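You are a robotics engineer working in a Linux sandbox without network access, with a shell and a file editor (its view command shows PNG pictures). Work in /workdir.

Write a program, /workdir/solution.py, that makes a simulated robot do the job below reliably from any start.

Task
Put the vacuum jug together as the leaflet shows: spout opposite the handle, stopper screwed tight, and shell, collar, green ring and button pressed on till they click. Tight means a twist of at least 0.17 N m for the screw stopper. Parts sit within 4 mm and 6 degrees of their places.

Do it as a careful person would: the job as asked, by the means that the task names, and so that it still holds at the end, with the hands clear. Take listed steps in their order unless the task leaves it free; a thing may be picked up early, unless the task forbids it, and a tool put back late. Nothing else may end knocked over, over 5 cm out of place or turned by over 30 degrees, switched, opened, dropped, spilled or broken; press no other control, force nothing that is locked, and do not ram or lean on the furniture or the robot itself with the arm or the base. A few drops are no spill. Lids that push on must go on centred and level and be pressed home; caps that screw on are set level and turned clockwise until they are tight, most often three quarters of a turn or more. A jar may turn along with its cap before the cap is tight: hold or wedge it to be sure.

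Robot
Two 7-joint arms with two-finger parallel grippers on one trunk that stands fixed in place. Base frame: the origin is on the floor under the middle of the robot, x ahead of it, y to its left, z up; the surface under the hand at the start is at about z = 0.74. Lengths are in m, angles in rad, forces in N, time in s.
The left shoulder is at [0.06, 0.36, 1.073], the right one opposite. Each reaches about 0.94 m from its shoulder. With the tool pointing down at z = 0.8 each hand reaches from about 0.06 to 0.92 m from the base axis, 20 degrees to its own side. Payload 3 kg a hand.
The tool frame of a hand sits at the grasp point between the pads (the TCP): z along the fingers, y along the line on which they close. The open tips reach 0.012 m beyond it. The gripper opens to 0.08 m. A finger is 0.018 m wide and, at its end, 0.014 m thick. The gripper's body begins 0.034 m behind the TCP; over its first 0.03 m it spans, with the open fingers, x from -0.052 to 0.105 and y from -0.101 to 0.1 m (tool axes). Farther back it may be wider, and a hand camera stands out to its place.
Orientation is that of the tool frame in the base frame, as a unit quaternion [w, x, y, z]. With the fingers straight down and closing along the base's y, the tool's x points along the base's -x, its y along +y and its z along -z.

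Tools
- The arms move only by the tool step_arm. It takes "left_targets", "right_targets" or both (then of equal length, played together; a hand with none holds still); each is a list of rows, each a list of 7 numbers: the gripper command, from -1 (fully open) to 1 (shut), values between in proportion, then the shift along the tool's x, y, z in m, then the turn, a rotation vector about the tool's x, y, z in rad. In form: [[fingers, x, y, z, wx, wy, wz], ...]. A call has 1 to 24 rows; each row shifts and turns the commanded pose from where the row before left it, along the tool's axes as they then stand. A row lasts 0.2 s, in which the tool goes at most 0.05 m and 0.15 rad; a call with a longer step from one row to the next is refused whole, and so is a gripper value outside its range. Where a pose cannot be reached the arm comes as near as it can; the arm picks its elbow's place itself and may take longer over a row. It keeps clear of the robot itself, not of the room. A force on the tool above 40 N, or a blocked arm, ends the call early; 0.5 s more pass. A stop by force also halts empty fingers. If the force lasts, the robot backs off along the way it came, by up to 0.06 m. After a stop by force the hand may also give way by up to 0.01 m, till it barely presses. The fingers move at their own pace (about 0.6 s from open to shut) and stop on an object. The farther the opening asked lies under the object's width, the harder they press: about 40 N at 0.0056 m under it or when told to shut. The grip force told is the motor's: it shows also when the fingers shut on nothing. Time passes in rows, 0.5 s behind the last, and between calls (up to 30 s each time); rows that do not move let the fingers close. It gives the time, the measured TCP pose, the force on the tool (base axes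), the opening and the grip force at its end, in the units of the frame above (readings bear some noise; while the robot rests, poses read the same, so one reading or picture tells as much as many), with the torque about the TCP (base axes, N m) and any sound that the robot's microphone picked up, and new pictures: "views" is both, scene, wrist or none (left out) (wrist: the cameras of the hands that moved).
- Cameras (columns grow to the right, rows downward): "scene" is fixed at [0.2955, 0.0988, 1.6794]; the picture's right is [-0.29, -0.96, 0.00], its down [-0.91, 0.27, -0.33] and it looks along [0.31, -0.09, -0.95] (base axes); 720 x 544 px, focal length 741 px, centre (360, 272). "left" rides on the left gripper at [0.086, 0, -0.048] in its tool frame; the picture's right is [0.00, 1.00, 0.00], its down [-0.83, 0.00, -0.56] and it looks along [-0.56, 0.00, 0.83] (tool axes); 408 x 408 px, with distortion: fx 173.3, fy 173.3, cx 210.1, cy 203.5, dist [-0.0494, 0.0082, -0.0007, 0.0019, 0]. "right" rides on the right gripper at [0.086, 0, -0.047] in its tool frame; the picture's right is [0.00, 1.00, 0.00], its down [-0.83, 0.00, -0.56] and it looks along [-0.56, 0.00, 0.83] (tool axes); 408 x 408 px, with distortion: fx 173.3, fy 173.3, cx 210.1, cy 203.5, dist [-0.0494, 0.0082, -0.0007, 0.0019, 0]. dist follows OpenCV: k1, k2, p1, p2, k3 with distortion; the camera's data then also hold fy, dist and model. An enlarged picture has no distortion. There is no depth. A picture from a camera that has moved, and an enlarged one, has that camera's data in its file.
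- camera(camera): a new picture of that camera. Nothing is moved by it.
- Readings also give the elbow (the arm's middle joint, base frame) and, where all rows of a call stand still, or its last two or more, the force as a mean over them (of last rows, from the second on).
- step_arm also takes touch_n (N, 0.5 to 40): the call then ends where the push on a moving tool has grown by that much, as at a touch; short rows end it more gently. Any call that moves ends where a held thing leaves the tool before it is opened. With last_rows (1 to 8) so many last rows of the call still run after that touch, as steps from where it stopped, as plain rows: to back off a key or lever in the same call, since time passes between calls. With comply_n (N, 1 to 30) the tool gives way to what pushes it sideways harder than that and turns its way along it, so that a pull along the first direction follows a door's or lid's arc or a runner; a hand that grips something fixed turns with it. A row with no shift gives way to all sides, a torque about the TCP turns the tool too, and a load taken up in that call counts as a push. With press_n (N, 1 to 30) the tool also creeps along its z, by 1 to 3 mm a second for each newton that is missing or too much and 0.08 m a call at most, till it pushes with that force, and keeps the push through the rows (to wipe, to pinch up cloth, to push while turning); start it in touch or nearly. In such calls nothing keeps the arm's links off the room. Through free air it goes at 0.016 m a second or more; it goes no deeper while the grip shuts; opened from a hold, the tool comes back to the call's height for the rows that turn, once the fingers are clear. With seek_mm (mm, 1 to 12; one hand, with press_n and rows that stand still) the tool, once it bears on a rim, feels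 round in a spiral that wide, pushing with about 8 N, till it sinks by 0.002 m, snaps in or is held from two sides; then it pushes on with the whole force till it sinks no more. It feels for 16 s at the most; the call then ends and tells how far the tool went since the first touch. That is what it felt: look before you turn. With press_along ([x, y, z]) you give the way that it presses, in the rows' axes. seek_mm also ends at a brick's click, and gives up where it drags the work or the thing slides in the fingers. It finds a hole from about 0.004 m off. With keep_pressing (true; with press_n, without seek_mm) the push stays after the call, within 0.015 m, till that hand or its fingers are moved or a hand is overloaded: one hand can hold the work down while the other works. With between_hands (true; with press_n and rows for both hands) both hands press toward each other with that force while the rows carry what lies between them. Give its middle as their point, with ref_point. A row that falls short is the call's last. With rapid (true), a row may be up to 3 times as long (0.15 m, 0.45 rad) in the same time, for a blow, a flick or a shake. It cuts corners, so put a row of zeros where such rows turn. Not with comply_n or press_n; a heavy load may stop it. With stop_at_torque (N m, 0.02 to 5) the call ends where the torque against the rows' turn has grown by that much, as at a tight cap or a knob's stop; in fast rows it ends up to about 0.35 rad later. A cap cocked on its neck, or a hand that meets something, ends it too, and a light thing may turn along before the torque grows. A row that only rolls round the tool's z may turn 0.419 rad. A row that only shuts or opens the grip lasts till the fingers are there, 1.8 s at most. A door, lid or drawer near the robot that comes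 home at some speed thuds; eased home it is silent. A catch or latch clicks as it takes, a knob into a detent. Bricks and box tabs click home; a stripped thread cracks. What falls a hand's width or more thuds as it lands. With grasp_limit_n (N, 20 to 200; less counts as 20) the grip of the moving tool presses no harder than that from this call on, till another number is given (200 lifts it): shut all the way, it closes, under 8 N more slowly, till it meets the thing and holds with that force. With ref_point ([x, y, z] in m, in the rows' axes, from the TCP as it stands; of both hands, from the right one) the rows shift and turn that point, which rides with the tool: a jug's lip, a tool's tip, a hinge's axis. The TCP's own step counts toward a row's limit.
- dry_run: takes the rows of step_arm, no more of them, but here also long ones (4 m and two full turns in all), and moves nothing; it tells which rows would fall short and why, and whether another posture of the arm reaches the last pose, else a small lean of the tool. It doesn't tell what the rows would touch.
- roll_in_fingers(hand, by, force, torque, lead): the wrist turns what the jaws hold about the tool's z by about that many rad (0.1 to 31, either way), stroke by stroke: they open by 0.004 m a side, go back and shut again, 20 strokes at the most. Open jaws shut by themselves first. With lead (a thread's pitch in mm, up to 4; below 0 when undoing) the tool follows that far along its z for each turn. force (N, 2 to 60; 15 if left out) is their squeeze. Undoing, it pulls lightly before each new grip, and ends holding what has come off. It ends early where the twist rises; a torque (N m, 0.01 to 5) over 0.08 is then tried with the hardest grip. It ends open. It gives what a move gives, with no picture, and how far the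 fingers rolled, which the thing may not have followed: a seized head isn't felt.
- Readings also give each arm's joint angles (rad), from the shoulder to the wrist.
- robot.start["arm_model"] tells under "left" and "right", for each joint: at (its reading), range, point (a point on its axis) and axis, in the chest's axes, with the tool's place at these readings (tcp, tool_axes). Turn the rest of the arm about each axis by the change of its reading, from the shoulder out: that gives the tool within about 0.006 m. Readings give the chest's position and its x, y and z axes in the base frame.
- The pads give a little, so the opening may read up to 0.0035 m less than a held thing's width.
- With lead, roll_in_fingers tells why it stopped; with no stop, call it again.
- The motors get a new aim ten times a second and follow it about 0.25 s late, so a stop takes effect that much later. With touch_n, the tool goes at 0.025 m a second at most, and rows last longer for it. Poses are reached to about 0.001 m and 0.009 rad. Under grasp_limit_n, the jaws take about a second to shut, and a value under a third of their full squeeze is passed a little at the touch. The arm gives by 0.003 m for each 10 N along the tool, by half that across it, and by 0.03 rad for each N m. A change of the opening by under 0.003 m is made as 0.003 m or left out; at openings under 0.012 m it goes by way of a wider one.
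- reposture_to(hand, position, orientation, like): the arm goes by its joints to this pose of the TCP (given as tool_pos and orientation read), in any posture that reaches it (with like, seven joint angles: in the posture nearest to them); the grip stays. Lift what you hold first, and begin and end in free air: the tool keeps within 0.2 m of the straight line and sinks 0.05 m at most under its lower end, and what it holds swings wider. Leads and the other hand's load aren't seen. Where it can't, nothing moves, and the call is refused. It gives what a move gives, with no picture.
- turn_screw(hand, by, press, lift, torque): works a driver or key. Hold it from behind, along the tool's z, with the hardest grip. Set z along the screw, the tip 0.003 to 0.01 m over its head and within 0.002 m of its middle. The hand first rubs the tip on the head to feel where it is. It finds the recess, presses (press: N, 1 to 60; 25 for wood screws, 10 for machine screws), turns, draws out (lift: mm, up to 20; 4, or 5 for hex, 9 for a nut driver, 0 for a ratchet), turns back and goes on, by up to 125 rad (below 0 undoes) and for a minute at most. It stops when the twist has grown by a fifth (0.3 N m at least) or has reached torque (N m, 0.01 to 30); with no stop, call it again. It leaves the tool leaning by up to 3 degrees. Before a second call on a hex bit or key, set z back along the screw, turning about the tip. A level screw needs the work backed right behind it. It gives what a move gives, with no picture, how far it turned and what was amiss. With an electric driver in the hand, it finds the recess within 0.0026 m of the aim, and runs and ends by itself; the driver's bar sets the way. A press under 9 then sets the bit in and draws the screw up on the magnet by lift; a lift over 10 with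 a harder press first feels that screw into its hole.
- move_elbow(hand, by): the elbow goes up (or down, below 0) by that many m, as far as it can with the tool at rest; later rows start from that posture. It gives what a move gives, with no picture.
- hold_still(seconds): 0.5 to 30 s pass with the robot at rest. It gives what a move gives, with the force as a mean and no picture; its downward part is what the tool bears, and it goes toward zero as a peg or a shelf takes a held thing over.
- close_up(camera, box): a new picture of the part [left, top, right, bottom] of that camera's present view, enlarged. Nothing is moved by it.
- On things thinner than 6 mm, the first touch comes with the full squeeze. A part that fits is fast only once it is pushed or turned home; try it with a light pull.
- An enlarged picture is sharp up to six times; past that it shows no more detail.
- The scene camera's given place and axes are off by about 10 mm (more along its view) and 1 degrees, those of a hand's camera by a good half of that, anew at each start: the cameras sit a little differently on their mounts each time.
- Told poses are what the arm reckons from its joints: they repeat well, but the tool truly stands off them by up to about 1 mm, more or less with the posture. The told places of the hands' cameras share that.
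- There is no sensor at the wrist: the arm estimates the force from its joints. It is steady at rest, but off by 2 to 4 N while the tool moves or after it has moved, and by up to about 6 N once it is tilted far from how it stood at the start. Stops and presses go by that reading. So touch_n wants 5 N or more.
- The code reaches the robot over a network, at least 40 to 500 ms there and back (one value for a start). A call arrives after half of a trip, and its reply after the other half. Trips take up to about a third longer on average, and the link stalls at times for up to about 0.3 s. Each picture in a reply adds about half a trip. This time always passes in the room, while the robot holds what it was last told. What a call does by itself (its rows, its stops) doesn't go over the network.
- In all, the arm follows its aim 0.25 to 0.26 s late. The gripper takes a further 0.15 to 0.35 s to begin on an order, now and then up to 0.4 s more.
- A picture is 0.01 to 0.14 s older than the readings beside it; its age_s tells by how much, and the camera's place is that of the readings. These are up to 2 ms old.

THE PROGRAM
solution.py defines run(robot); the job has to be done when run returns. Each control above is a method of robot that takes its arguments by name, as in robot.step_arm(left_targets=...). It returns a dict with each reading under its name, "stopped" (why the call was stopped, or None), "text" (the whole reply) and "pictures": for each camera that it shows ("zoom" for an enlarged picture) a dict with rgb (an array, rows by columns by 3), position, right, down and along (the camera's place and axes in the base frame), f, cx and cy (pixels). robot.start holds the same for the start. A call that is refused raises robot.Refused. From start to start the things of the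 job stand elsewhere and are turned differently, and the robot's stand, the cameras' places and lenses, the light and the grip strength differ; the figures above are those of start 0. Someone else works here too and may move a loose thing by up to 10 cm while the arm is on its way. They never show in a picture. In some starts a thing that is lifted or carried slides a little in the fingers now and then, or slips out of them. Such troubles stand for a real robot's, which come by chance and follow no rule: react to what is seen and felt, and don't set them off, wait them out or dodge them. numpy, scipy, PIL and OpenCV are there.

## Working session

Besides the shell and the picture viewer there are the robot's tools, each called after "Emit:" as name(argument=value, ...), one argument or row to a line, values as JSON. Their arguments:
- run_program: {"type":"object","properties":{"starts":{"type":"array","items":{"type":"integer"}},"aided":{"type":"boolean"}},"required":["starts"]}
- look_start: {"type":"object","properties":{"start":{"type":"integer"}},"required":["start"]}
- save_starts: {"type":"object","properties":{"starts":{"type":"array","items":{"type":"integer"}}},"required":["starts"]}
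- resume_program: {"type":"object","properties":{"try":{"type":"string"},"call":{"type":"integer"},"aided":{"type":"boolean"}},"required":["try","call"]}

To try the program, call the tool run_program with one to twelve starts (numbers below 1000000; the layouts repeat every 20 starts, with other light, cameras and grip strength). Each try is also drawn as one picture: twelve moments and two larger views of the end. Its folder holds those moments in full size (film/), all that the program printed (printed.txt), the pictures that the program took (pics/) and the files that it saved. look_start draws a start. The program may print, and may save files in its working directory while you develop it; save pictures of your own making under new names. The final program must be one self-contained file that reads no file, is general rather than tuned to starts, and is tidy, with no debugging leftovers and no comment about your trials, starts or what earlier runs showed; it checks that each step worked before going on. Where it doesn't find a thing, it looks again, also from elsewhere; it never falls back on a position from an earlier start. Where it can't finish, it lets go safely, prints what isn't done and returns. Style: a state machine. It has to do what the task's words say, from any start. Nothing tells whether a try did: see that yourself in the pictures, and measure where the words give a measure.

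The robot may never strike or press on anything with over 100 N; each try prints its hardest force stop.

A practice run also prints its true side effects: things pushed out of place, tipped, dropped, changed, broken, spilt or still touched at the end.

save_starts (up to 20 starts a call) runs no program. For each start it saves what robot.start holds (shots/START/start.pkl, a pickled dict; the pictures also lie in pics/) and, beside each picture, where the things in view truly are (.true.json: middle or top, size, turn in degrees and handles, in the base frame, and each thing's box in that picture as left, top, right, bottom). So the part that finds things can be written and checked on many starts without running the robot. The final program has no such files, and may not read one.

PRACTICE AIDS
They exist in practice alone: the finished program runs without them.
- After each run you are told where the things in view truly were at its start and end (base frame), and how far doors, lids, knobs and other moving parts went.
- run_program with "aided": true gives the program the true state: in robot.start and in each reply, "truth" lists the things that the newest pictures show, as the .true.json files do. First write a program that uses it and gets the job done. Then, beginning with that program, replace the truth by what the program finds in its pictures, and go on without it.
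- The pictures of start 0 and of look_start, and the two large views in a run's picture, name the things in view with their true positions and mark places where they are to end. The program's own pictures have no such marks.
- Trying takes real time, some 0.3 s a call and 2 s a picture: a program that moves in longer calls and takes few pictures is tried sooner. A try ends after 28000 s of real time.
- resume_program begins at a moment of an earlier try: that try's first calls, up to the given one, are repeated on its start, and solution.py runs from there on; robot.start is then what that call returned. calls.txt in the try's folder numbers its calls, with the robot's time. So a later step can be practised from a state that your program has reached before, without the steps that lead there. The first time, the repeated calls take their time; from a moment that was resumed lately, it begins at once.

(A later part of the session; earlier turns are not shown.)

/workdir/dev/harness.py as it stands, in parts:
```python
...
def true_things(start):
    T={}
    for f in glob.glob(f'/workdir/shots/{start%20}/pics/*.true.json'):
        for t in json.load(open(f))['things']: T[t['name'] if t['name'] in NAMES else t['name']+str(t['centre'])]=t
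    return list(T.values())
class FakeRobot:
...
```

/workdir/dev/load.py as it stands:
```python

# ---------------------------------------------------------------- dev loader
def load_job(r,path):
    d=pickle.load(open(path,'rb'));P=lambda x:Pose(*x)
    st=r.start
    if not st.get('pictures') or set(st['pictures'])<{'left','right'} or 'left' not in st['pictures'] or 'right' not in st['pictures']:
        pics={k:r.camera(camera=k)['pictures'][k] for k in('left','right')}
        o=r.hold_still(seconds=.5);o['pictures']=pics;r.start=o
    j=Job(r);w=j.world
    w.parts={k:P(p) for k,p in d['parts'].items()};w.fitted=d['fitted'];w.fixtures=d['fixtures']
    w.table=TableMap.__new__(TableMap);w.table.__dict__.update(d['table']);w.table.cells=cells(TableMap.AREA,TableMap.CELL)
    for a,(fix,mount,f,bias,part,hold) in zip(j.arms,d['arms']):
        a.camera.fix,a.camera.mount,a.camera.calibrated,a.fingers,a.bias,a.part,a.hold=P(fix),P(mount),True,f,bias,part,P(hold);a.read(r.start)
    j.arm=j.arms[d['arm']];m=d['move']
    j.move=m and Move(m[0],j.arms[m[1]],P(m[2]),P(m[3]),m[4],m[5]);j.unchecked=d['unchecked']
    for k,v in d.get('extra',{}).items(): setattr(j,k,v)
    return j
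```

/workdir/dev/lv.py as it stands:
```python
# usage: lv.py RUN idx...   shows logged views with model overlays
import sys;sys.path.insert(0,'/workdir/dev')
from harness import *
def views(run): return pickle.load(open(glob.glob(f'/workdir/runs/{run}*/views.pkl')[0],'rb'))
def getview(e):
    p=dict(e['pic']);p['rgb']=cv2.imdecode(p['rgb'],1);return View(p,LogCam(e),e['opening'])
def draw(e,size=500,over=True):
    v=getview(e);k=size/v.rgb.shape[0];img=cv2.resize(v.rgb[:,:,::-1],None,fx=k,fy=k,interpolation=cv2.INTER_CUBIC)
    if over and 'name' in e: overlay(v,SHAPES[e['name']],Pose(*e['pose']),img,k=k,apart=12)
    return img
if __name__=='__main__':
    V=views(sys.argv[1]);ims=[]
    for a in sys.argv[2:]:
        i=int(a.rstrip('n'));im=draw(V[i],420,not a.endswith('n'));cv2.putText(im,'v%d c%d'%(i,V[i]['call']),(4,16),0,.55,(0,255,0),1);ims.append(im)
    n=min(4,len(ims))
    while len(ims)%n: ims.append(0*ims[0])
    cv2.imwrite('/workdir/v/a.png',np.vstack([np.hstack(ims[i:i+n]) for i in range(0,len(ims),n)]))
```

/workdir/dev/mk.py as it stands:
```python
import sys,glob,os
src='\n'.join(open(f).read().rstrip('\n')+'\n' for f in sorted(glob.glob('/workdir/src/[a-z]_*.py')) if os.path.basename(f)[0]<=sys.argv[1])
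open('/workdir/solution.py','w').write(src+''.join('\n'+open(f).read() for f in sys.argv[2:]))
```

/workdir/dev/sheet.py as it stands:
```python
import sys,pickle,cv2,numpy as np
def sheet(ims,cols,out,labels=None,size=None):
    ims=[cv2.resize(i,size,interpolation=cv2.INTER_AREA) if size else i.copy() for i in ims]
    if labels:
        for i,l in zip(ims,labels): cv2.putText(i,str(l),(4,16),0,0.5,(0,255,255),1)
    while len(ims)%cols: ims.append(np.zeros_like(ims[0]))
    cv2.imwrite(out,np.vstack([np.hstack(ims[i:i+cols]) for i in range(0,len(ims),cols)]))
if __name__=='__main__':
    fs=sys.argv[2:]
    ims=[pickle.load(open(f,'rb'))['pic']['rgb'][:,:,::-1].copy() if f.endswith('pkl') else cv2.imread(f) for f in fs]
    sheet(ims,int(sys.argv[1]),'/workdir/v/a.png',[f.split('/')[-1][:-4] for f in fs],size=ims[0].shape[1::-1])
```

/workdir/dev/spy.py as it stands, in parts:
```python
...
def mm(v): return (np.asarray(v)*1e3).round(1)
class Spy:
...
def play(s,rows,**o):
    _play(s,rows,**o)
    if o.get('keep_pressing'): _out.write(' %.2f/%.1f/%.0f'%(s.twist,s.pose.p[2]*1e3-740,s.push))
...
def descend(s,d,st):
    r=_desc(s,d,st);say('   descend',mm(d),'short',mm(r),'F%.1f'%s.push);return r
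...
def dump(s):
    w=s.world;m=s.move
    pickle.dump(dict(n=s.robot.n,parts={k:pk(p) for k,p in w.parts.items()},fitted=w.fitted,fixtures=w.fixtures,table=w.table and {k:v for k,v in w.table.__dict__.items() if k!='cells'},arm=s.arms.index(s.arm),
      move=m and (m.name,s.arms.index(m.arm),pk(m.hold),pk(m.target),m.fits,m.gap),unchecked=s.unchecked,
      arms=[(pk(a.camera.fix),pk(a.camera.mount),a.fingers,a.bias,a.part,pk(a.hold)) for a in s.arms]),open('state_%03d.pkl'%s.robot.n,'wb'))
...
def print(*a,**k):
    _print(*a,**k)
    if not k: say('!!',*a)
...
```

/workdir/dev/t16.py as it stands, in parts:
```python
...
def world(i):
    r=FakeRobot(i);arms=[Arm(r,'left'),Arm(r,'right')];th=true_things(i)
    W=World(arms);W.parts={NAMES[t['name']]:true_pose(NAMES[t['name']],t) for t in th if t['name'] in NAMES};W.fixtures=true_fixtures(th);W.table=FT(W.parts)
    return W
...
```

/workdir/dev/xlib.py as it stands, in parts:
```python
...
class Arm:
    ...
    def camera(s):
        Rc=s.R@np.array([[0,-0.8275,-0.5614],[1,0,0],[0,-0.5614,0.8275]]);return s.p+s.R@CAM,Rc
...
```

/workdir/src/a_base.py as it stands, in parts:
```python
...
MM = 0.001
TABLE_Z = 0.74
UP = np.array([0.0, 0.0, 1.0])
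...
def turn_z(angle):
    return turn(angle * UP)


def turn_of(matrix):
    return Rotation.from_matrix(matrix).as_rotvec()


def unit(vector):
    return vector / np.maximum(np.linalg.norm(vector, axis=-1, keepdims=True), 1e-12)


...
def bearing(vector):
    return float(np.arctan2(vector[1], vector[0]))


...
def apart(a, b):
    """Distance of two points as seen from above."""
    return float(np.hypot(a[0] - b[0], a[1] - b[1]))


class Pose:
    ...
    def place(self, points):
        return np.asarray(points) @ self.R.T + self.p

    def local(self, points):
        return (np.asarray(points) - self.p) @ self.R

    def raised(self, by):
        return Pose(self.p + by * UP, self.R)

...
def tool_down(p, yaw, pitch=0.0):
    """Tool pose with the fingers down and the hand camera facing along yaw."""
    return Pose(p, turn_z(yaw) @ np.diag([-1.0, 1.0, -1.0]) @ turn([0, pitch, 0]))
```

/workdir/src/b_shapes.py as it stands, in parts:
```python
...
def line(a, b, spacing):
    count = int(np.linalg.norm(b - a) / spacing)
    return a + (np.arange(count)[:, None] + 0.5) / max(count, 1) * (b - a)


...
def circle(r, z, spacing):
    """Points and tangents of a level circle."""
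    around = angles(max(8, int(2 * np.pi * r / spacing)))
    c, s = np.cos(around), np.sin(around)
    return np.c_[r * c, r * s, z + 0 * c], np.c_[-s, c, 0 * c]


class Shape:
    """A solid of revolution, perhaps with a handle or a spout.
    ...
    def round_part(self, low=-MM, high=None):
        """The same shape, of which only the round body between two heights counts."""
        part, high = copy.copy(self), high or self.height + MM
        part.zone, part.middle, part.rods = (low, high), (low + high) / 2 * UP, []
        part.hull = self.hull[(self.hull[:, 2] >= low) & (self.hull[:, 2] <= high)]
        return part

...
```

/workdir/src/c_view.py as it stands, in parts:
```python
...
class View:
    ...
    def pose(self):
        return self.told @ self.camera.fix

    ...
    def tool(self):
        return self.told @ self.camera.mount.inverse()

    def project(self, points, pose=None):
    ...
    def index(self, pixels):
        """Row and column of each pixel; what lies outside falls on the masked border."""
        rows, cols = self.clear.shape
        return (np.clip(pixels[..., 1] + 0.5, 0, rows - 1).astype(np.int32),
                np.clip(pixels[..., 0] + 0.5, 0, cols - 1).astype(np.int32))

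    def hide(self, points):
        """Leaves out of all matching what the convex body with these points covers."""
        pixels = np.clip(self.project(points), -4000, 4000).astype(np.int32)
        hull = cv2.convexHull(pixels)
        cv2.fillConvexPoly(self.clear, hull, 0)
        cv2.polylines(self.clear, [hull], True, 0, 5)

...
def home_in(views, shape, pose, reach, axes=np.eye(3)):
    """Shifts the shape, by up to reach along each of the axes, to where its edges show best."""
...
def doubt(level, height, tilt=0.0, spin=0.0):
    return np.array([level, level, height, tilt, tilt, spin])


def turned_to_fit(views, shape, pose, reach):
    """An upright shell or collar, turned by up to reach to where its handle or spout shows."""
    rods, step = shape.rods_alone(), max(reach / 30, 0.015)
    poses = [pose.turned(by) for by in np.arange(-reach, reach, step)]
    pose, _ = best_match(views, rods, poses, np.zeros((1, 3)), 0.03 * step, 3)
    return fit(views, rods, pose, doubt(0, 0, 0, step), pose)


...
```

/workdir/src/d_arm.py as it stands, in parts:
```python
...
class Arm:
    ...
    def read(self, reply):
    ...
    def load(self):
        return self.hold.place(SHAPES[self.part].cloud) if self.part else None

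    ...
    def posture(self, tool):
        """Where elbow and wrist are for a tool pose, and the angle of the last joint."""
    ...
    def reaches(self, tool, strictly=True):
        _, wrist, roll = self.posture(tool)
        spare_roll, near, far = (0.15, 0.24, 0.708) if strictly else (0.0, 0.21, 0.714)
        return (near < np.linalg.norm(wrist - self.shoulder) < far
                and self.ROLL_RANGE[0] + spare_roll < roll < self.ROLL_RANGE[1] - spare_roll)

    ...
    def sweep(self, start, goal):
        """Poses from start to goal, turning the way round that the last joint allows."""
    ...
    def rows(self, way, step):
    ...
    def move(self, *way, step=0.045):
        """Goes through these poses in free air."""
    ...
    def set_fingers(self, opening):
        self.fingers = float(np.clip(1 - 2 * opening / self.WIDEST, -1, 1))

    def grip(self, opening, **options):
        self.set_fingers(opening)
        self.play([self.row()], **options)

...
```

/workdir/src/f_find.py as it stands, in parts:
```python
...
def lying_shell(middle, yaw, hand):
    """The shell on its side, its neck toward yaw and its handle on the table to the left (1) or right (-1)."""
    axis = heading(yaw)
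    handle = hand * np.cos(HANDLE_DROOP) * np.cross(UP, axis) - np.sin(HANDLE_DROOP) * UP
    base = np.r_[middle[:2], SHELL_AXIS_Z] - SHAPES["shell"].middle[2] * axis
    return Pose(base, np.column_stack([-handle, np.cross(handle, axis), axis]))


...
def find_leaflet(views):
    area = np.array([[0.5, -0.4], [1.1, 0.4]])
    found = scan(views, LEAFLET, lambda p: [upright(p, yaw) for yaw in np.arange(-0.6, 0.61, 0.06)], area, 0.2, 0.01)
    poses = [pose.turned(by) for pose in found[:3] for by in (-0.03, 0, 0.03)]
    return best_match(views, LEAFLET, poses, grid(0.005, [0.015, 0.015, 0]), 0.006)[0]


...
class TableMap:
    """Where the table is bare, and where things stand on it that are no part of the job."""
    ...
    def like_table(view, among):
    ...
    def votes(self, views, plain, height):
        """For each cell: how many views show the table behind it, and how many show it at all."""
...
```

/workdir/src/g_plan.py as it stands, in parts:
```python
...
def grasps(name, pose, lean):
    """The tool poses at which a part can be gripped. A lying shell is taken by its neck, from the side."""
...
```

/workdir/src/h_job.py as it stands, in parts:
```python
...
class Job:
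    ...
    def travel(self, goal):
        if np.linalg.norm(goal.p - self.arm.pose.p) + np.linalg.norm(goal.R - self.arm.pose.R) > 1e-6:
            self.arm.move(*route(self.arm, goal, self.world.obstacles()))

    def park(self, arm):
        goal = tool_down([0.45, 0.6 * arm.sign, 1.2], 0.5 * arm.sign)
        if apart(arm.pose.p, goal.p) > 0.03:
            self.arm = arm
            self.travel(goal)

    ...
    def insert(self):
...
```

```bash
cd /workdir && sed -n 22,32p runs/023_start5/printed.txt | cut -c1-200; sed -n 226,232p runs/027_start41/log.txt | cut -c1-330; cat > dev/x8.py <<'EOF'
import glob,re,numpy as np
for d in sorted(glob.glob('/workdir/runs/03[23]_start*')):
    t=open(d+'/log.txt').read()
    if 'screw c' not in t: continue
    s=t[t.index('screw c'):];e=s[s.index('release c'):];s=s[:s.index('release c')]
    y=re.search(r'yaw shell \S+ d(\S+)',e)
    print(d[-11:],'turned',y and y.group(1))
    for seg in s.split('regrip'):
        v=np.array(re.findall(r'(-?[\d.]+)/([\d.]+)/(-?\d+)',seg),float)
        if len(v): print('    ',' '.join('%d'%round(x*100) for x in v[:,0]),'| z %.1f-%.1f F %.1f+-%.1f'%(v[0,1],v[-1,1],v[:,2].mean(),v[:,2].std()))
EOF
python3 dev/x8.py
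```

```text
12.15 y162 z945.9 m0.07 F13.6 col 4 sto 86 z0.935
12.30 y154 z945.7 m0.16 F13.9 col -1 sto 80 z0.934
12.45 y145 z945.6 m0.08 F15.4 col -7 sto 74 z0.934
12.60 y136 z945.8 m0.02 F12.6 col -14 sto 68 z0.933
12.75 y127 z945.6 m0.10 F13.2 col -21 sto 61 z0.933
12.90 y119 z945.4 m0.01 F13.0 col -28 sto 55 z0.932
13.05 y111 z945.1 m0.06 F13.2 col -34 sto 49 z0.931
13.20 y102 z944.6 m0.13 F13.4 col -41 sto 43 z0.930
     # 401 step_arm ['heard: pop'] ["right joints allow a turn about the tool's z of", 'heard']
13.35 y93 z943.8 m0.14 F19.9 col -49 sto 37 z0.928
13.50 y85 z942.6 m0.12 F21.1 col -56 sto 32 z0.927
      # 440 ['stopped in row 3 (left hand): the torque grew by the amount asked'] z233.1 F-0.6 w50.8
      # 441 ['stopped in row 3 (left hand): the torque grew by the amount asked'] z233.2 F1.1 w50.8
      # 442 ['stopped in row 3 (left hand): the torque grew by the amount asked'] z233.1 F1.2 w50.8
      # 443 ['stopped in row 3 (left hand): the torque grew by the amount asked'] z233.1 F2.4 w50.8
      # 444 ['stopped in row 2 (left hand): the torque grew by the amount asked'] z233.0 F2.1 w50.8
      # 451 ['heard: pop', 'stopped in row 5 (left hand): the torque grew by the amount asked'] z237.5 F2.3 w39.7
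      # 452 ['stopped in row 5 (left hand): the held thing left the tool'] z236.9 F7.7 w0.0Traceback (most recent call last):
  File "/workdir/dev/x8.py", line 3, in <module>
    t=open(d+'/log.txt').read()
      ~~~~^^^^^^^^^^^^^^
FileNotFoundError: [Errno 2] No such file or directory: '/workdir/runs/032_start42/log.txt'
```

```bash
cd /workdir && sed -i "s#glob.glob('/workdir/runs/03\[23\]_start\*')#[os.path.dirname(f) for f in glob.glob('/workdir/runs/03[0-3]_start*/log.txt')]#; s/import glob,re/import os,glob,re/" dev/x8.py && python3 dev/x8.py; ls runs | tail -32 | tr '\n' ' '
```

```text
033_start60 turned -63.7
     23 27 14 22 -1 3 24 16 18 16 | z 238.7-237.0 F 9.2+-1.2
     17 0 14 28 15 23 21 19 27 24 16 11 16 17 16 | z 235.3-232.6 F 10.3+-1.0
     8 23 10 17 27 21 9 19 24 25 -3 14 45 39 37 | z 235.2-233.0 F 10.7+-0.7
     11 77 | z 235.1-234.9 F 11.0+-1.0
033_start61 turned -43.4
     22 -4 14 -3 -23 2 3 1 0 | z 237.7-236.5 F 9.7+-1.5
     -12 -12 -4 2 0 -7 0 -3 17 -7 8 10 22 13 8 | z 234.9-232.9 F 10.2+-0.7
     -5 -3 15 2 13 -4 -15 10 5 -12 -2 -8 5 15 35 | z 234.7-232.6 F 10.3+-1.5
     5 47 | z 235.0-235.2 F 9.0+-0.0
033_start62 turned -35.8
     10 -7 1 -1 11 -3 -8 -10 -9 | z 237.7-236.1 F 9.6+-1.3
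     -13 2 7 10 -6 -12 1 4 -2 1 -2 8 7 4 -9 | z 235.5-232.8 F 10.0+-1.2
     -4 -10 15 -3 -3 -13 -12 -12 -10 -2 -9 -11 -4 17 39 | z 235.0-232.4 F 9.9+-1.2
     -10 49 | z 235.0-233.5 F 9.0+-1.0
033_start67 turned 70.8
     -1 -2 -12 -1 3 2 -11 | z 240.5-239.5 F 9.3+-1.3
     9 0 4 -16 -10 0 -7 -3 4 -16 -6 -1 15 3 19 | z 235.2-232.5 F 10.5+-1.0
     -12 -12 7 10 8 -8 4 3 -3 6 2 9 9 -2 0 | z 235.4-232.7 F 9.8+-1.2
     -10 35 15 | z 234.8-234.5 F 10.3+-1.2
     2 3 23 8 5 11 14 18 16 27 20 34 29 28 | z 233.9-233.7 F 9.8+-1.3
033_start68 turned -39.7
     3 -4 -10 -4 -7 -16 -13 -9 -4 | z 238.0-236.9 F 9.8+-0.4
     -10 -3 -5 -2 1 -8 -7 0 -3 -7 -6 -3 -17 1 -10 | z 235.3-232.8 F 9.9+-1.1
     -9 -5 -3 -10 -4 -11 -6 -5 -19 -11 -22 -2 2 23 24 | z 235.8-233.3 F 9.6+-1.0
     -17 24 | z 235.2-234.8 F 10.0+-1.0
033_start69 turned -22.4
     -10 3 10 5 -3 1 5 -18 -5 | z 238.4-236.9 F 9.0+-1.1
     0 2 5 4 -3 -5 -12 -2 -13 -2 -10 4 2 -8 -15 | z 235.2-232.7 F 9.0+-1.0
     -11 4 0 8 0 -3 -19 -11 0 2 2 10 8 43 38 | z 234.5-231.9 F 9.5+-1.0
033_start70 turned -43.5
     -21 11 -4 11 0 -7 | z 237.0-236.1 F 10.5+-1.4
     -13 1 -7 -4 0 -8 1 -11 -11 -7 -10 -5 -2 5 -2 | z 234.5-231.6 F 10.5+-1.7
     -6 4 -8 -2 0 0 2 -3 7 -3 -9 -4 6 -4 -5 | z 235.0-232.3 F 10.5+-1.5
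     -8 7 16 30 43 | z 234.8-234.1 F 10.6+-1.4
033_start71 turned -22.2
     0 31 5 -9 -3 -13 | z 244.2-243.7 F 10.0+-1.2
     7 6 -2 -13 -2 16 -9 9 1 -1 1 12 1 -5 8 | z 234.8-232.1 F 11.0+-1.1
     1 -3 3 -15 -3 -9 7 -3 1 4 -11 13 -11 0 1 | z 234.9-232.0 F 9.5+-1.4
     3 9 34 38 | z 234.7-234.2 F 10.8+-0.4
026_start40 026_start41 027_start40 027_start41 027_start42 027_start44 028_start42 028_start44 028_start45 028_start46 029_start42 030_start42 031_start42 032_start42 033_start60 033_start61 033_start62 033_start63 033_start67 033_start68 033_start69 033_start70 033_start71 033_start72 034_start63 035_start68 036_start67 037_start67 038_start67 039_start67 040_start67 041_start42 
```

```bash
cd /workdir && cat > dev/x9.py <<'EOF'
import sys;sys.path.insert(0,'/workdir/dev')
from lv import *
boss=Shape([(9.55,0),(23.5,0),(23.5,9.5),(22.1,11),(16.5,11),(16.5,7),(16,7),(15.1,8),(9.55,8)],[(15.1,8),(9.55,8)]).round_part(0.007,0.009)
btn=Shape([(0, 0), (8, 0), (9, 1.2), (9, 9.2), (14, 9.2), (14, 19), (8, 21), (0, 21.6)],[(9,1.2),(14, 9.2), (14, 19)]).round_part()
for n in (60,61,62,67,68,69,70,71):
    V=views('033_start%d'%n);ii=[i for i,e in enumerate(V) if e.get('name')=='stopper' and e['held'] and e['held'][0]=='button'][:2]
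    vs=[getview(V[i]) for i in ii];g=Pose(*V[ii[0]]['pose']).raised(.036)
    for v,i in zip(vs,ii): v.hide((v.tool@Pose(*V[i]['held'][1:])).place(SHAPES['button'].hull))
    r=[]
    for sh in (FITTED['ring'],boss):
        p,q=fit(vs,sh,home_in(vs,sh,g,[.004,.004,.002]),doubt(MM,MM));r.append((p,[round(fit([v],sh,p,doubt(.3*MM,.3*MM))[1],2) for v in vs]))
    print(n,((r[0][0].p-r[1][0].p)*1e3).round(2),r[0][1],r[1][1],end=' | ')
    for i,e in enumerate(V):
        if e.get('name')=='button' and e['held'] and i<ii[0]+8:
            v=getview(e);g=Pose(*e['pose']);print('%.2f/%.2f'%tuple(fit([v],sh,home_in([v],sh,g,[0,.002,.005],v.tool.R),[0,MM,MM,.01,.02,0],Pose(g.place(sh.middle),v.tool.R))[1] for sh in (CLOSE['button'],btn)),end=' ')
    print()
EOF
python3 dev/x9.py;  python3 dev/lv.py 033_start67 145 146 147 150 152 155 156 154n
```

```text
60 [-0.01 -0.05  0.21] [0.83, 0.82] [0.96, 0.86] | 0.53/0.60 0.48/0.60 0.58/0.52 0.61/0.63 
61 [-0.02 -0.01  0.23] [0.92, 0.87] [0.99, 0.85] | 0.54/0.46 0.42/0.42 0.56/0.48 
62 [-0.    0.01  0.13] [0.88, 0.83] [0.98, 0.89] | 0.48/0.49 0.48/0.57 0.42/0.46 0.37/0.56 
67 [-0.01  0.    0.09] [0.89, 0.89] [0.99, 0.82] | 0.57/0.60 0.43/0.40 0.45/0.59 0.40/0.34 0.43/0.40 0.40/0.37 
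68 [-0.    0.04  0.03] [0.84, 0.83] [0.96, 0.86] | 0.45/0.52 0.60/0.63 
69 [-0.   -0.01  0.13] [0.85, 0.83] [0.97, 0.86] | 0.51/0.53 0.45/0.52 0.51/0.49 
70 [-0.    0.01  0.24] [0.92, 0.9] [0.99, 0.89] | 0.54/0.59 0.48/0.61 0.48/0.48 0.47/0.48 
71 [-0.01  0.01  0.11] [0.94, 0.85] [0.99, 0.74] | 0.61/0.59 
```

View /workdir/v/a.png

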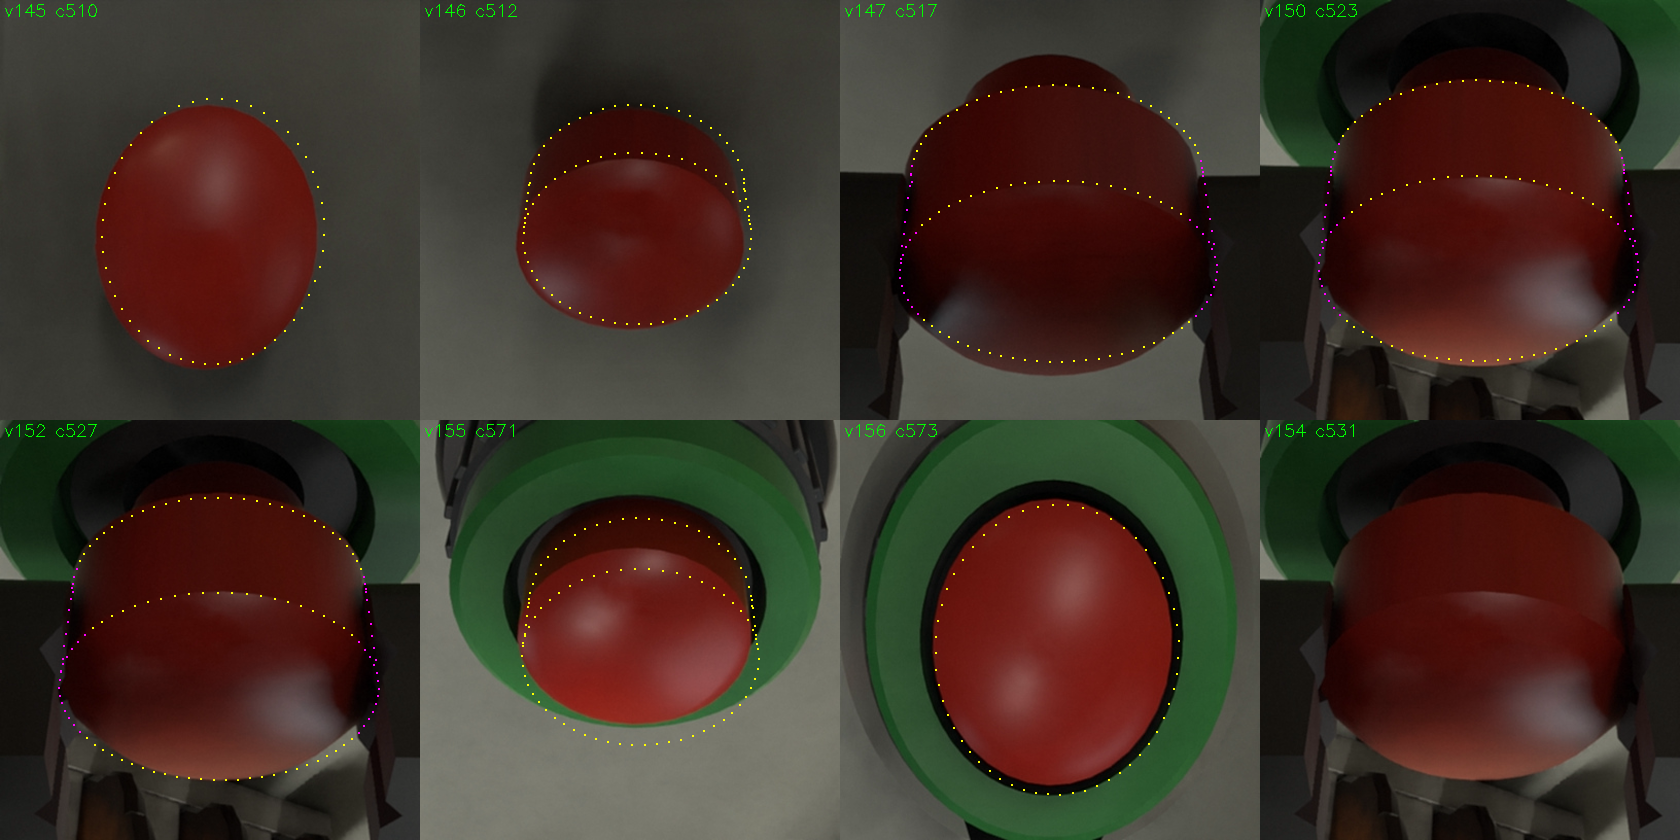

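```bash
cd /workdir && cat > dev/x10.py <<'EOF'
import sys;sys.path.insert(0,'/workdir/dev')
from lv import *
def survey(d):
    V=pickle.load(open(d+'/views.pkl','rb'));S=pickle.load(open(sorted(glob.glob(d+'/state_*.pkl'))[0],'rb'))
    vs=[]
    for e in V[:8]:
        a=S['arms'][e['hand']=='right'];vs.append(getview({**e,'fix':a[0],'mount':a[1]}))
    parts={k:Pose(*p) for k,p in S['parts'].items()};leaf=find_leaflet(vs);known=[leaf.place(LEAFLET.cloud)]
    for v in vs:
        v.hide(leaf.place(LEAFLET.hull))
        for k,p in parts.items(): v.hide(p.place(SHAPES[k].hull))
    return vs,parts,np.vstack(known+[p.place(SHAPES[k].cloud) for k,p in parts.items()])
if __name__=='__main__':
  ims=[]
  for d in sorted(glob.glob('/workdir/runs/033_start*')):
    n=int(d[-2:]);vs,parts,known=survey(d);T=TableMap(vs,parts.values(),known)
    H=[t['centre'] for t in true_things(n) if 'holder' in t['name']]
    among=np.vstack([line(a.p,b.p,.01) for a,b in itertools.combinations(parts.values(),2)]);among[:,2]=TABLE_Z
    plain=[T.like_table(v,among) for v in vs];row=[]
    for h in (.05,.085,.13):
        bare,seen=T.votes(vs,plain,h);im=np.dstack([(bare==0)*(seen>=2)*255,(bare==1)*120+(bare==0)*(seen>=2)*255,seen*20]).astype(np.uint8)
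        im=cv2.resize(im,None,fx=3,fy=3,interpolation=cv2.INTER_NEAREST);px=lambda p:(int((p[1]+.85)*600),int((p[0]-.1)*600))
        if H:
            for dx in (-.086,-.028,.03,.088): L=.16*np.sqrt(max(0,1-((h-.092)/.077)**2));cv2.rectangle(im,px([H[0][0]+dx-.009,H[0][1]-L]),px([H[0][0]+dx+.009,H[0][1]+L]),(0,0,255),1)
        if h==.085:
            for p in T.foreign: cv2.circle(im,px(p),1,(0,200,0),-1)
        row.append(im[220:500,110:430])
    ims.append(np.vstack(row[1:]))
    print(n,H and ('dx %.0f dy %.0f'%((H[0][0]-.095-T.foreign[:,0].min())*1e3,(T.foreign[:,1].max()-H[0][1]-.16)*1e3)),len(T.foreign))
  cv2.imwrite('/workdir/v/a.png',np.vstack([np.hstack(ims[:5]),np.hstack(ims[5:])]))
EOF
python3 dev/x10.py
```

```text
60 [] 3294
61 dx 21 dy 13 2256
62 dx 71 dy 8 3300
63 dx 51 dy 3 2664
67 [] 2688
68 dx 71 dy 8 3132
69 dx 76 dy 18 4212
70 dx 41 dy 18 2184
71 dx 21 dy 13 2274
72 dx 21 dy 13 2250
```

View /workdir/v/a.png

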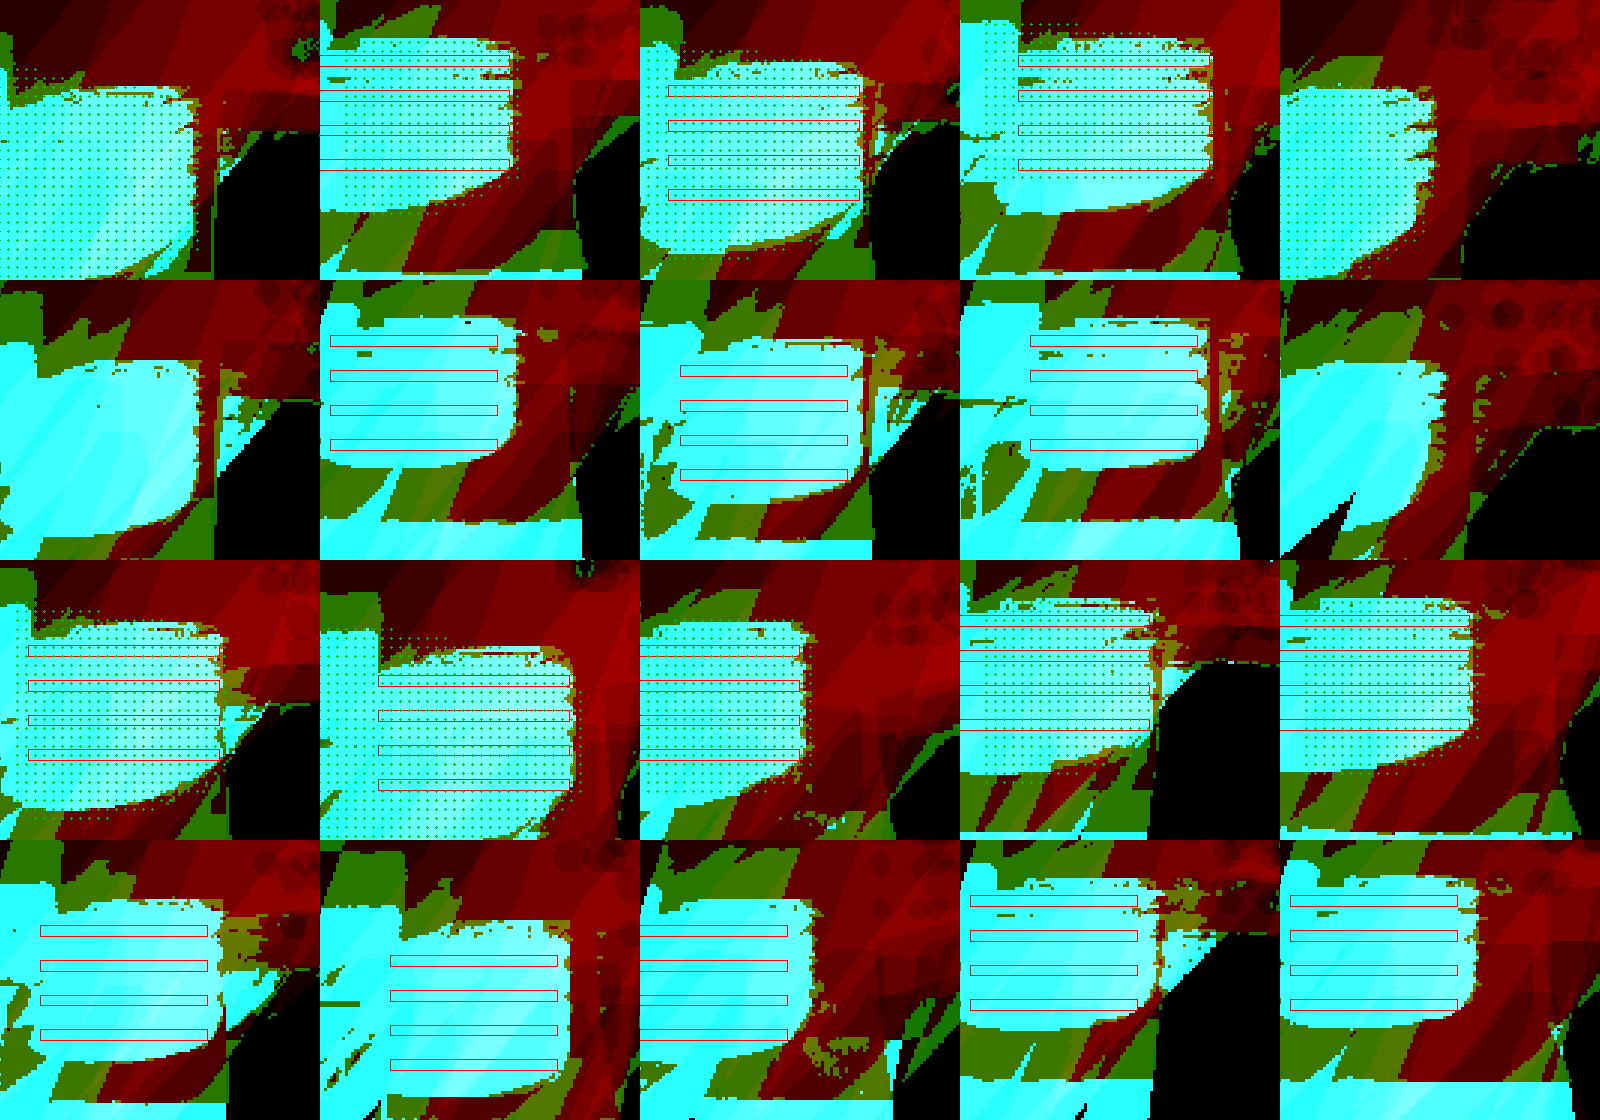

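```bash
cd /workdir && cat > dev/x1.py <<'EOF'
def run(robot):
    r=Spy(robot);j=load_job(r,'/workdir/runs/033_start63/state_114.pkl')
    for a in j.arms: j.park(a)
    rng=np.random.default_rng(0);out=[]
    for arm in j.arms:
        n=0
        while n<330:
            if n%3<2:
                s=lying_shell([rng.uniform(.27,.5),rng.uniform(-.05,.42)],rng.uniform(-np.pi,np.pi),1)
                g=grasps('shell',s,rng.choice([0,0,.25,.5]));tool=g[rng.integers(len(g))]
            else: tool=tool_down([rng.uniform(.22,.5),rng.uniform(-.45,.45),rng.choice([.76,.9])],rng.uniform(-np.pi,np.pi),rng.choice([0,0,-.45,.7,-.7]))
            if not(arm.reaches(tool) and arm.reaches(tool.raised(.1))): continue
            way=arm.sweep(arm.pose,tool.raised(.2))
            if not all(arm.reaches(p,False) for p in way): continue
            way=way[::-1][::2][:22][::-1]+[tool];rows=[];last=arm.pose
            for p in way: rows.append(arm.row((p.p-last.p)@last.R,turn_of(last.R.T@p.R)));last=p
            o=robot.dry_run(**{arm.side+'_targets':rows});n+=1
            out.append((arm.side,tool.p,tool.R,len(rows),o['text']))
    pickle.dump(out,open('dry.pkl','wb'));print(out[0][4])
EOF
python3 dev/mk.py h dev/spy.py dev/load.py dev/x1.py
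```

```text
(no output)
```

Emit:
resume_program(
  try="033_start63",
  call=114,
)

```text
start 63: the program ran to its end; ended at 586 s after 664 calls; force stops 0; side effects: none; picture: runs/042_start63/film.png
truly, at the start (base frame, m): jug foot middle [0.455, 0.156, 0.757], turned -115.0 degrees; liner cushion middle [0.491, 0.006, 0.748], turned -145.0 degrees; mirrored flask liner middle [0.592, 0.299, 0.822], turned -88.0 degrees; neck seal middle [0.611, -0.066, 0.747], turned -136.0 degrees; tea leaf basket middle [0.434, -0.219, 0.781], turned 3.0 degrees; steel jug shell middle [0.361, 0.377, 0.781], turned -129.0 degrees; spout collar middle [0.271, -0.076, 0.763], turned -78.0 degrees; screw stopper middle [0.374, 0.005, 0.762], turned 119.0 degrees; marker ring middle [0.378, -0.08, 0.745], turned -55.0 degrees; pouring button middle [0.273, 0.114, 0.751], turned 122.0 degrees; oval serving board middle [0.626, -0.41, 0.832], turned -90.0 degrees; oval serving board middle [0.568, -0.41, 0.832], turned -90.0 degrees; oval serving board middle [0.684, -0.41, 0.832], turned -90.0 degrees; oval serving board middle [0.742, -0.41, 0.832], turned -90.0 degrees; board holder middle [0.654, -0.41, 0.777], turned -90.0 degrees; jug leaflet middle [0.813, 0.021, 0.873], turned -89.0 degrees
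truly, at the end (base frame, m): jug foot middle [0.455, 0.156, 0.757], turned -115.0 degrees; mirrored flask liner middle [0.455, 0.156, 0.843], turned -108.0 degrees; neck seal middle [0.611, -0.066, 0.747], turned -136.0 degrees; tea leaf basket middle [0.434, -0.219, 0.781], turned 3.0 degrees; steel jug shell middle [0.361, 0.377, 0.781], turned -129.0 degrees; spout collar middle [0.271, -0.076, 0.763], turned -78.0 degrees; screw stopper middle [0.374, 0.005, 0.762], turned 119.0 degrees; marker ring middle [0.378, -0.08, 0.745], turned -55.0 degrees; pouring button middle [0.273, 0.114, 0.751], turned 122.0 degrees; oval serving board middle [0.568, -0.41, 0.832], turned -90.0 degrees; oval serving board middle [0.626, -0.41, 0.832], turned -90.0 degrees
every row is in reach
```

```bash
cd /workdir && cat > dev/x11.py <<'EOF'
from harness import *
r=FakeRobot(0);A={s:Arm(r,s) for s in('left','right')}
D=pickle.load(open('/workdir/runs/042_start63/dry.pkl','rb'));F=[]
for side,p,R,n,t in D:
    a=A[side];tool=Pose(p,R);f=[]
    for tl in (tool,tool.raised(.2)):
        e,w,roll=a.posture(tl);root=tl.p-a.HAND*tl.axis;o=a.shoulder*[1,-1,1]
        f.append([min(root[0],w[0]),min(apart(root,o),apart(w,o)),min(apart(root,a.shoulder),apart(tl.p,a.shoulder)),np.linalg.norm(w-a.shoulder),np.arccos(unit(w-e)@tl.axis)])
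    why='' if 'every row' in t else re.search(r'\(row (\d+): (.*?); short by ([\d.]+) m and ([\d.]+)',t).groups()
    F.append((side,f,why,n,root))
print(Counter(w and w[1] for _,_,w,_,_ in F))
for k,name in enumerate(['minx','other','own','span','bend']):
    v=np.array([f[0][k] for _,f,_,_,_ in F]);bad=np.array([bool(w) and (float(w[2])>.004 or float(w[3])>.02) for _,_,w,_,_ in F]);ed=np.quantile(v,[0,.02,.05,.1,.15,.2,.3,.5,.7,.8,.9,.95,1])
    print(name,' '.join('%.2f:%.0f%%'%(b,100*bad[(v>=a)&(v<=b)].mean()) for a,b in zip(ed,ed[1:])))
for side,f,why,n,root in F:
    if why and f[0][0]>.2 and f[0][1]>.25 and f[0][2]>.22: print(side[0],np.round(f[0],2),np.round(f[1],2),'%s/%d'%(why[0],n),why[1][-28:],why[2:])
EOF
cd dev; python3 x11.py | head -70
```

```text
Counter({'': 627, 'the arm would meet the other arm': 21, "the arm would meet the robot's body": 5, 'joint 3, 5 at its end (1 is at the shoulder)': 3, 'joint 5 at its end (1 is at the shoulder)': 2, 'joint 2, 5 at its end (1 is at the shoulder)': 1, 'joint 6, 7 at its end (1 is at the shoulder)': 1})
minx 0.10:43% 0.15:42% 0.20:24% 0.23:18% 0.25:6% 0.29:5% 0.37:0% 0.43:0% 0.48:0% 0.54:0% 0.59:0% 0.67:0%
other 0.12:100% 0.19:47% 0.24:9% 0.29:0% 0.33:0% 0.39:2% 0.50:3% 0.62:2% 0.70:0% 0.80:0% 0.88:0% 1.12:0%
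own 0.28:14% 0.31:11% 0.33:3% 0.35:0% 0.37:3% 0.41:0% 0.49:1% 0.56:3% 0.60:5% 0.66:11% 0.71:18% 0.78:18%
span 0.28:0% 0.31:5% 0.34:3% 0.36:3% 0.37:3% 0.42:3% 0.49:2% 0.57:3% 0.61:11% 0.65:8% 0.68:15% 0.71:12%
bend 0.08:0% 0.27:0% 0.43:6% 0.56:15% 0.67:3% 0.81:8% 1.07:3% 1.35:8% 1.50:2% 1.74:3% 1.85:3% 2.27:3%
l [0.26 0.6  0.25 0.31 0.86] [0.26 0.59 0.25 0.3  0.2 ] 20/20 s end (1 is at the shoulder) ('0.145', '0.0')
r [0.24 0.48 0.3  0.36 0.68] [0.24 0.46 0.3  0.35 0.14] 9/10 s end (1 is at the shoulder) ('0.01', '0.035')
r [0.21 0.33 0.43 0.48 0.43] [0.21 0.35 0.43 0.48 0.03] 20/20 s end (1 is at the shoulder) ('0.045', '0.0')
r [0.21 0.47 0.29 0.34 0.79] [0.21 0.46 0.29 0.34 0.21] 21/21 s end (1 is at the shoulder) ('0.126', '0.0')
r [0.23 0.43 0.33 0.39 0.44] [0.18 0.4  0.33 0.36 0.02] 11/11 s end (1 is at the shoulder) ('0.201', '0.0')
r [0.25 0.56 0.25 0.31 0.76] [0.25 0.54 0.25 0.3  0.12] 8/9 s end (1 is at the shoulder) ('0.005', '0.017')
r [0.28 0.45 0.36 0.42 0.56] [0.27 0.43 0.36 0.41 0.1 ] 11/11 s end (1 is at the shoulder) ('0.19', '0.017')
```

```bash
cd /workdir && cat > dev/x12.py <<'EOF'
import sys;sys.path.insert(0,'/workdir/dev')
from lv import *
# spout silhouette points from near-overhead views, mapped on the plane z=46 of the collar
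ims=[]
for n in (60,61,62,67,68,69,70,71):
    V=views('033_start%d'%n)
    c=[i for i,e in enumerate(V) if e.get('name')=='collar' and not e['held'] and e['zone'][0]<-.5 and e['pose'][0][2]>.85]
    e=V[c[-1]];v=getview(e);P=Pose(*e['pose'])
    P,q=turned_to_fit([v],POINTERS['collar'],P,.3)
    x,y=np.meshgrid(np.arange(22,58,.1),np.arange(-18,18,.1));pts=P.place(np.stack([x,y,46+0*x],-1)*MM)
    im=cv2.remap((np.sqrt(v.rgb[:,:,::-1]/255.)*255).astype(np.uint8),v.project(pts).astype(np.float32),None,cv2.INTER_CUBIC)
    for a in SPOUT: cv2.circle(im,(int((a[0]-22)*10),int((a[1]+18)*10)),2,(0,255,255),-1)
    for r in (50,52,54): cv2.line(im,((r-22)*10,0),((r-22)*10,100),(0,0,255))
    cv2.putText(im,'%.2f eye %s'%(q,(P.local(v.pose.p)*1e3).round().astype(int)),(3,350),0,.5,(0,255,0));ims.append(im)
cv2.imwrite('/workdir/v/a.png',np.vstack([np.hstack(ims[:4]),np.hstack(ims[4:])]))
EOF
python3 dev/x12.py
```

```text
(no output)
```

View /workdir/v/a.png

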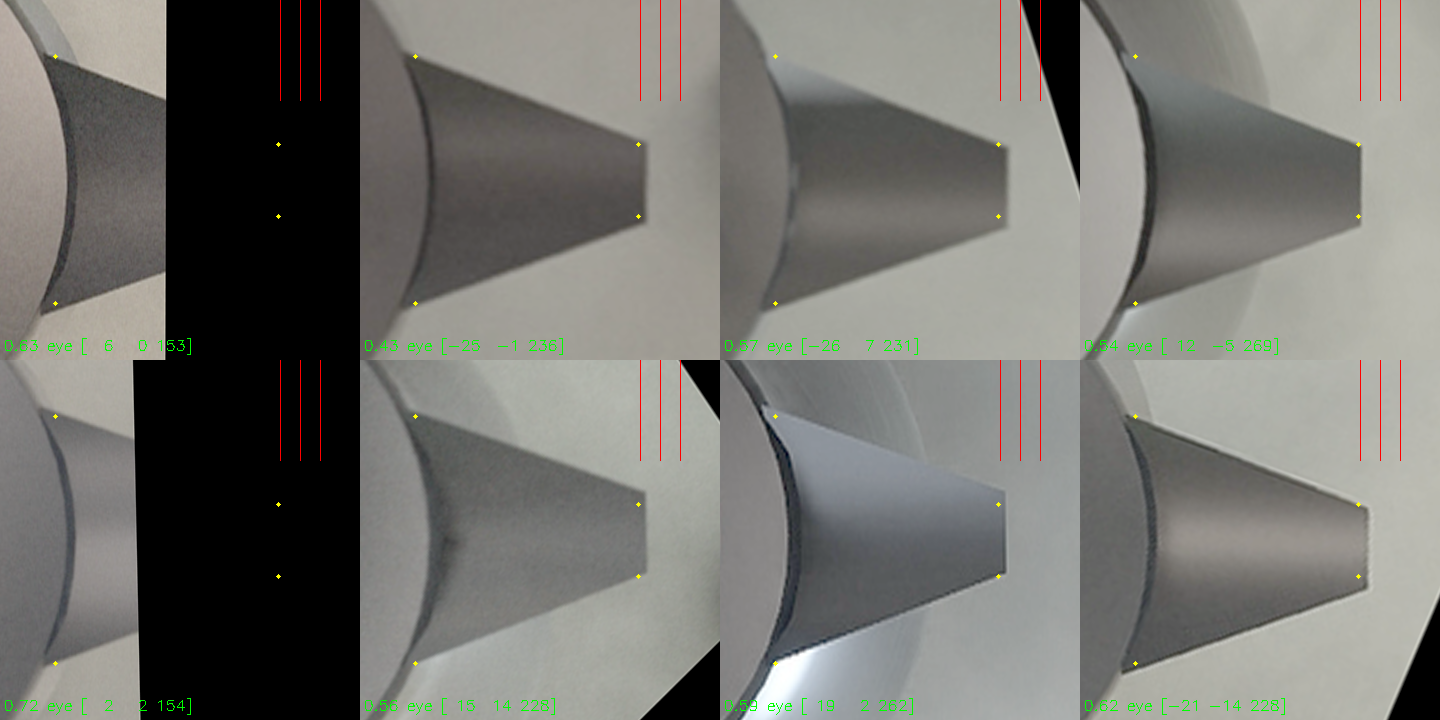

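```bash
cd /workdir && cat > dev/x13.py <<'EOF'
import sys;sys.path.insert(0,'/workdir/dev')
from lv import *
from scipy.optimize import minimize
obs=[]
for n in (60,61,62,67,68,69,70,71):
    V=views('033_start%d'%n)
    c=[i for i,e in enumerate(V) if e.get('name')=='collar' and e['zone'][0]<-.5]
    for i in c:
        e=V[i];v=getview(e);P=Pose(*e['pose']);sh=CLOSE['collar']
        P,q=fit([v],sh,home_in([v],sh,P,[.001,.001,.002]),doubt(.5*MM,.5*MM)) if e['held'] else (P,1)
        if q>.35: obs.append((n,i,v,P,bool(e['held'])))
def mk(x):
    S=[(27.5,-x[0],x[1]),(x[2],-x[3],x[4]),(x[2],x[3],x[4]),(27.5,x[0],x[1])];s=copy.copy(POINTERS['collar']);s.rods=[(np.array(a)*MM,np.array(b)*MM,0) for a,b in zip(S,S[1:])];return s
def score(x):
    s=mk(x);return np.array([turned_to_fit([v],s,P,.12)[1] for _,_,v,P,_ in obs])
x=np.array([12.6,46.4,50.2,4.0,46.6]);print(len(obs),score([12.3,46.4,49.8,3.6,45.4]).mean());best=score(x).mean();print(best)
for st in (.4,.2):
  for rep in range(2):
    for k in range(5):
        for d in (st,-st):
            y=x.copy();y[k]+=d;s=score(y).mean()
            if s>best: best,x=s,y;break
    print(x,best,flush=True)
s=mk(x)
for n,i,v,P,h in obs:
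    T,q=turned_to_fit([v],s,P,.12);print('%d/%d%s b%.0f %.1f q%.2f'%(n,i,'h'*h,np.degrees(bearing(P.local(v.pose.p))),np.degrees(T.yaw),q),end=' | ')
EOF
python3 dev/x13.py
```

```text
51 0.4804811895562154
0.5661608365572127
[12.6 46.4 49.8  4.  47. ] 0.6089163517416586
[12.6 46.8 50.2  4.  47.4] 0.6685194517364206
[12.6 46.8 50.   4.  47.6] 0.6970299114349107
[12.6 46.8 50.2  4.  47.8] 0.7310145296386227
60/88 b-1 -103.5 q0.61 | 60/89h b0 -103.2 q0.76 | 60/92h b-0 -86.1 q0.71 | 60/93h b-0 -86.1 q0.69 | 60/94h b0 -85.5 q0.74 | 60/98 b2 -85.4 q0.97 | 61/41 b-179 -146.0 q0.94 | 61/42h b-179 -145.9 q0.63 | 61/43h b179 -4.4 q0.86 | 61/112 b-179 -4.7 q0.99 | 61/113h b-179 -4.6 q0.96 | 61/116h b-176 -52.0 q0.38 | 61/117h b-176 -51.4 q0.38 | 61/118h b-176 -51.4 q0.37 | 61/119h b-176 -51.9 q0.38 | 61/125 b-174 -51.1 q0.91 | 62/84 b160 125.1 q0.96 | 62/85h b161 125.0 q0.97 | 62/88h b160 -116.0 q0.46 | 62/89h b159 -116.4 q0.49 | 62/95 b161 -117.4 q0.95 | 67/84 b-21 -163.5 q0.86 | 67/85h b-21 -163.5 q0.79 | 67/88h b-23 -135.9 q0.30 | 67/89h b-20 -135.6 q0.90 | 67/93 b166 -136.8 q0.00 | 67/95 b-24 -135.3 q0.79 | 68/143 b1 -29.0 q0.77 | 68/144h b1 -29.2 q0.54 | 68/147h b1 -7.6 q0.79 | 68/148h b1 -8.1 q0.82 | 68/149h b1 -8.1 q0.85 | 68/153 b51 -8.2 q0.66 | 69/91 b-0 166.3 q0.54 | 69/92h b-1 166.6 q0.70 | 69/95h b-1 -100.5 q0.78 | 69/96h b-1 -100.5 q0.71 | 69/97h b-1 -100.5 q0.81 | 69/103 b43 -100.3 q0.95 | 70/28 b2 -173.6 q0.92 | 70/29h b1 -173.6 q0.85 | 70/30h b0 -179.9 q0.80 | 70/87 b0 -179.6 q0.88 | 70/88h b1 -179.6 q0.77 | 70/91h b1 -145.0 q0.69 | 70/95 b161 -152.2 q0.00 | 70/97 b5 -145.6 q0.97 | 71/81 b-157 28.2 q0.83 | 71/82h b-157 28.0 q0.93 | 71/85h b-152 -63.6 q0.97 | 71/91 b-144 -63.6 q0.98 | 
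```

```bash
cd /workdir && cat > dev/x1.py <<'EOF'
def run(robot):
    r=Spy(robot);j=load_job(r,'/workdir/runs/033_start63/state_114.pkl')
    def tr():
        o=robot.camera(camera='scene')
        print('    ',' '.join('%s %s y%.0f t%.0f'%(t['name'].split()[-1],t['centre'],t['yaw'],t['tilt']) for t in (o['truth'].values() if isinstance(o['truth'],dict) else o['truth']) if t['name'].split()[-1] in('shell',)))
    arm=j.arms[0];j.use(arm);pose=j.world.parts['shell'];mid=pose.place(.075*UP)
    tools=[tool_down(mid+.047*UP,bearing(pose.axis)+k*np.pi) for k in (0,1)];print([(arm.reaches(t),arm.posture(t)[2]) for t in tools])
    tool=max(tools,key=lambda t:arm.reaches(t));arm.set_fingers(.08);tr()
    j.travel(tool.raised(.04));print(arm.descend(.05,.003),arm.push)
    def drag(dx,dy,a,**k):
        g=Pose(arm.pose.p+[dx,dy,0],turn_z(a)@arm.pose.R);s=arm.pose
        rows=arm.rows([Pose(s.p+(g.p-s.p)*u,turn_z(a*u)@s.R) for u in np.linspace(0,1,13)[1:]],.02);arm.play(rows,**k);print('drag',mm(arm.pose.p-g.p),arm.push,arm.twist,arm.opening,arm.stopped);tr()
    drag(.05,0,-.8,press_n=8);drag(-.05,0,.8,press_n=8)
    arm.move(arm.pose.raised(.02));arm.descend(.03,.003)
    arm.grip(0,grasp_limit_n=20);print(arm.opening,arm.push,arm.gripping);tr()
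    drag(.05,0,-.8);drag(-.05,0,.8)
    arm.move(arm.pose.raised(.005),step=.002);print(arm.opening,arm.push,arm.gripping);tr()
    arm.grip(.08);arm.move(arm.pose.raised(.05));tr()
EOF
python3 dev/mk.py h dev/spy.py dev/load.py dev/x1.py
```

```text
(no output)
```

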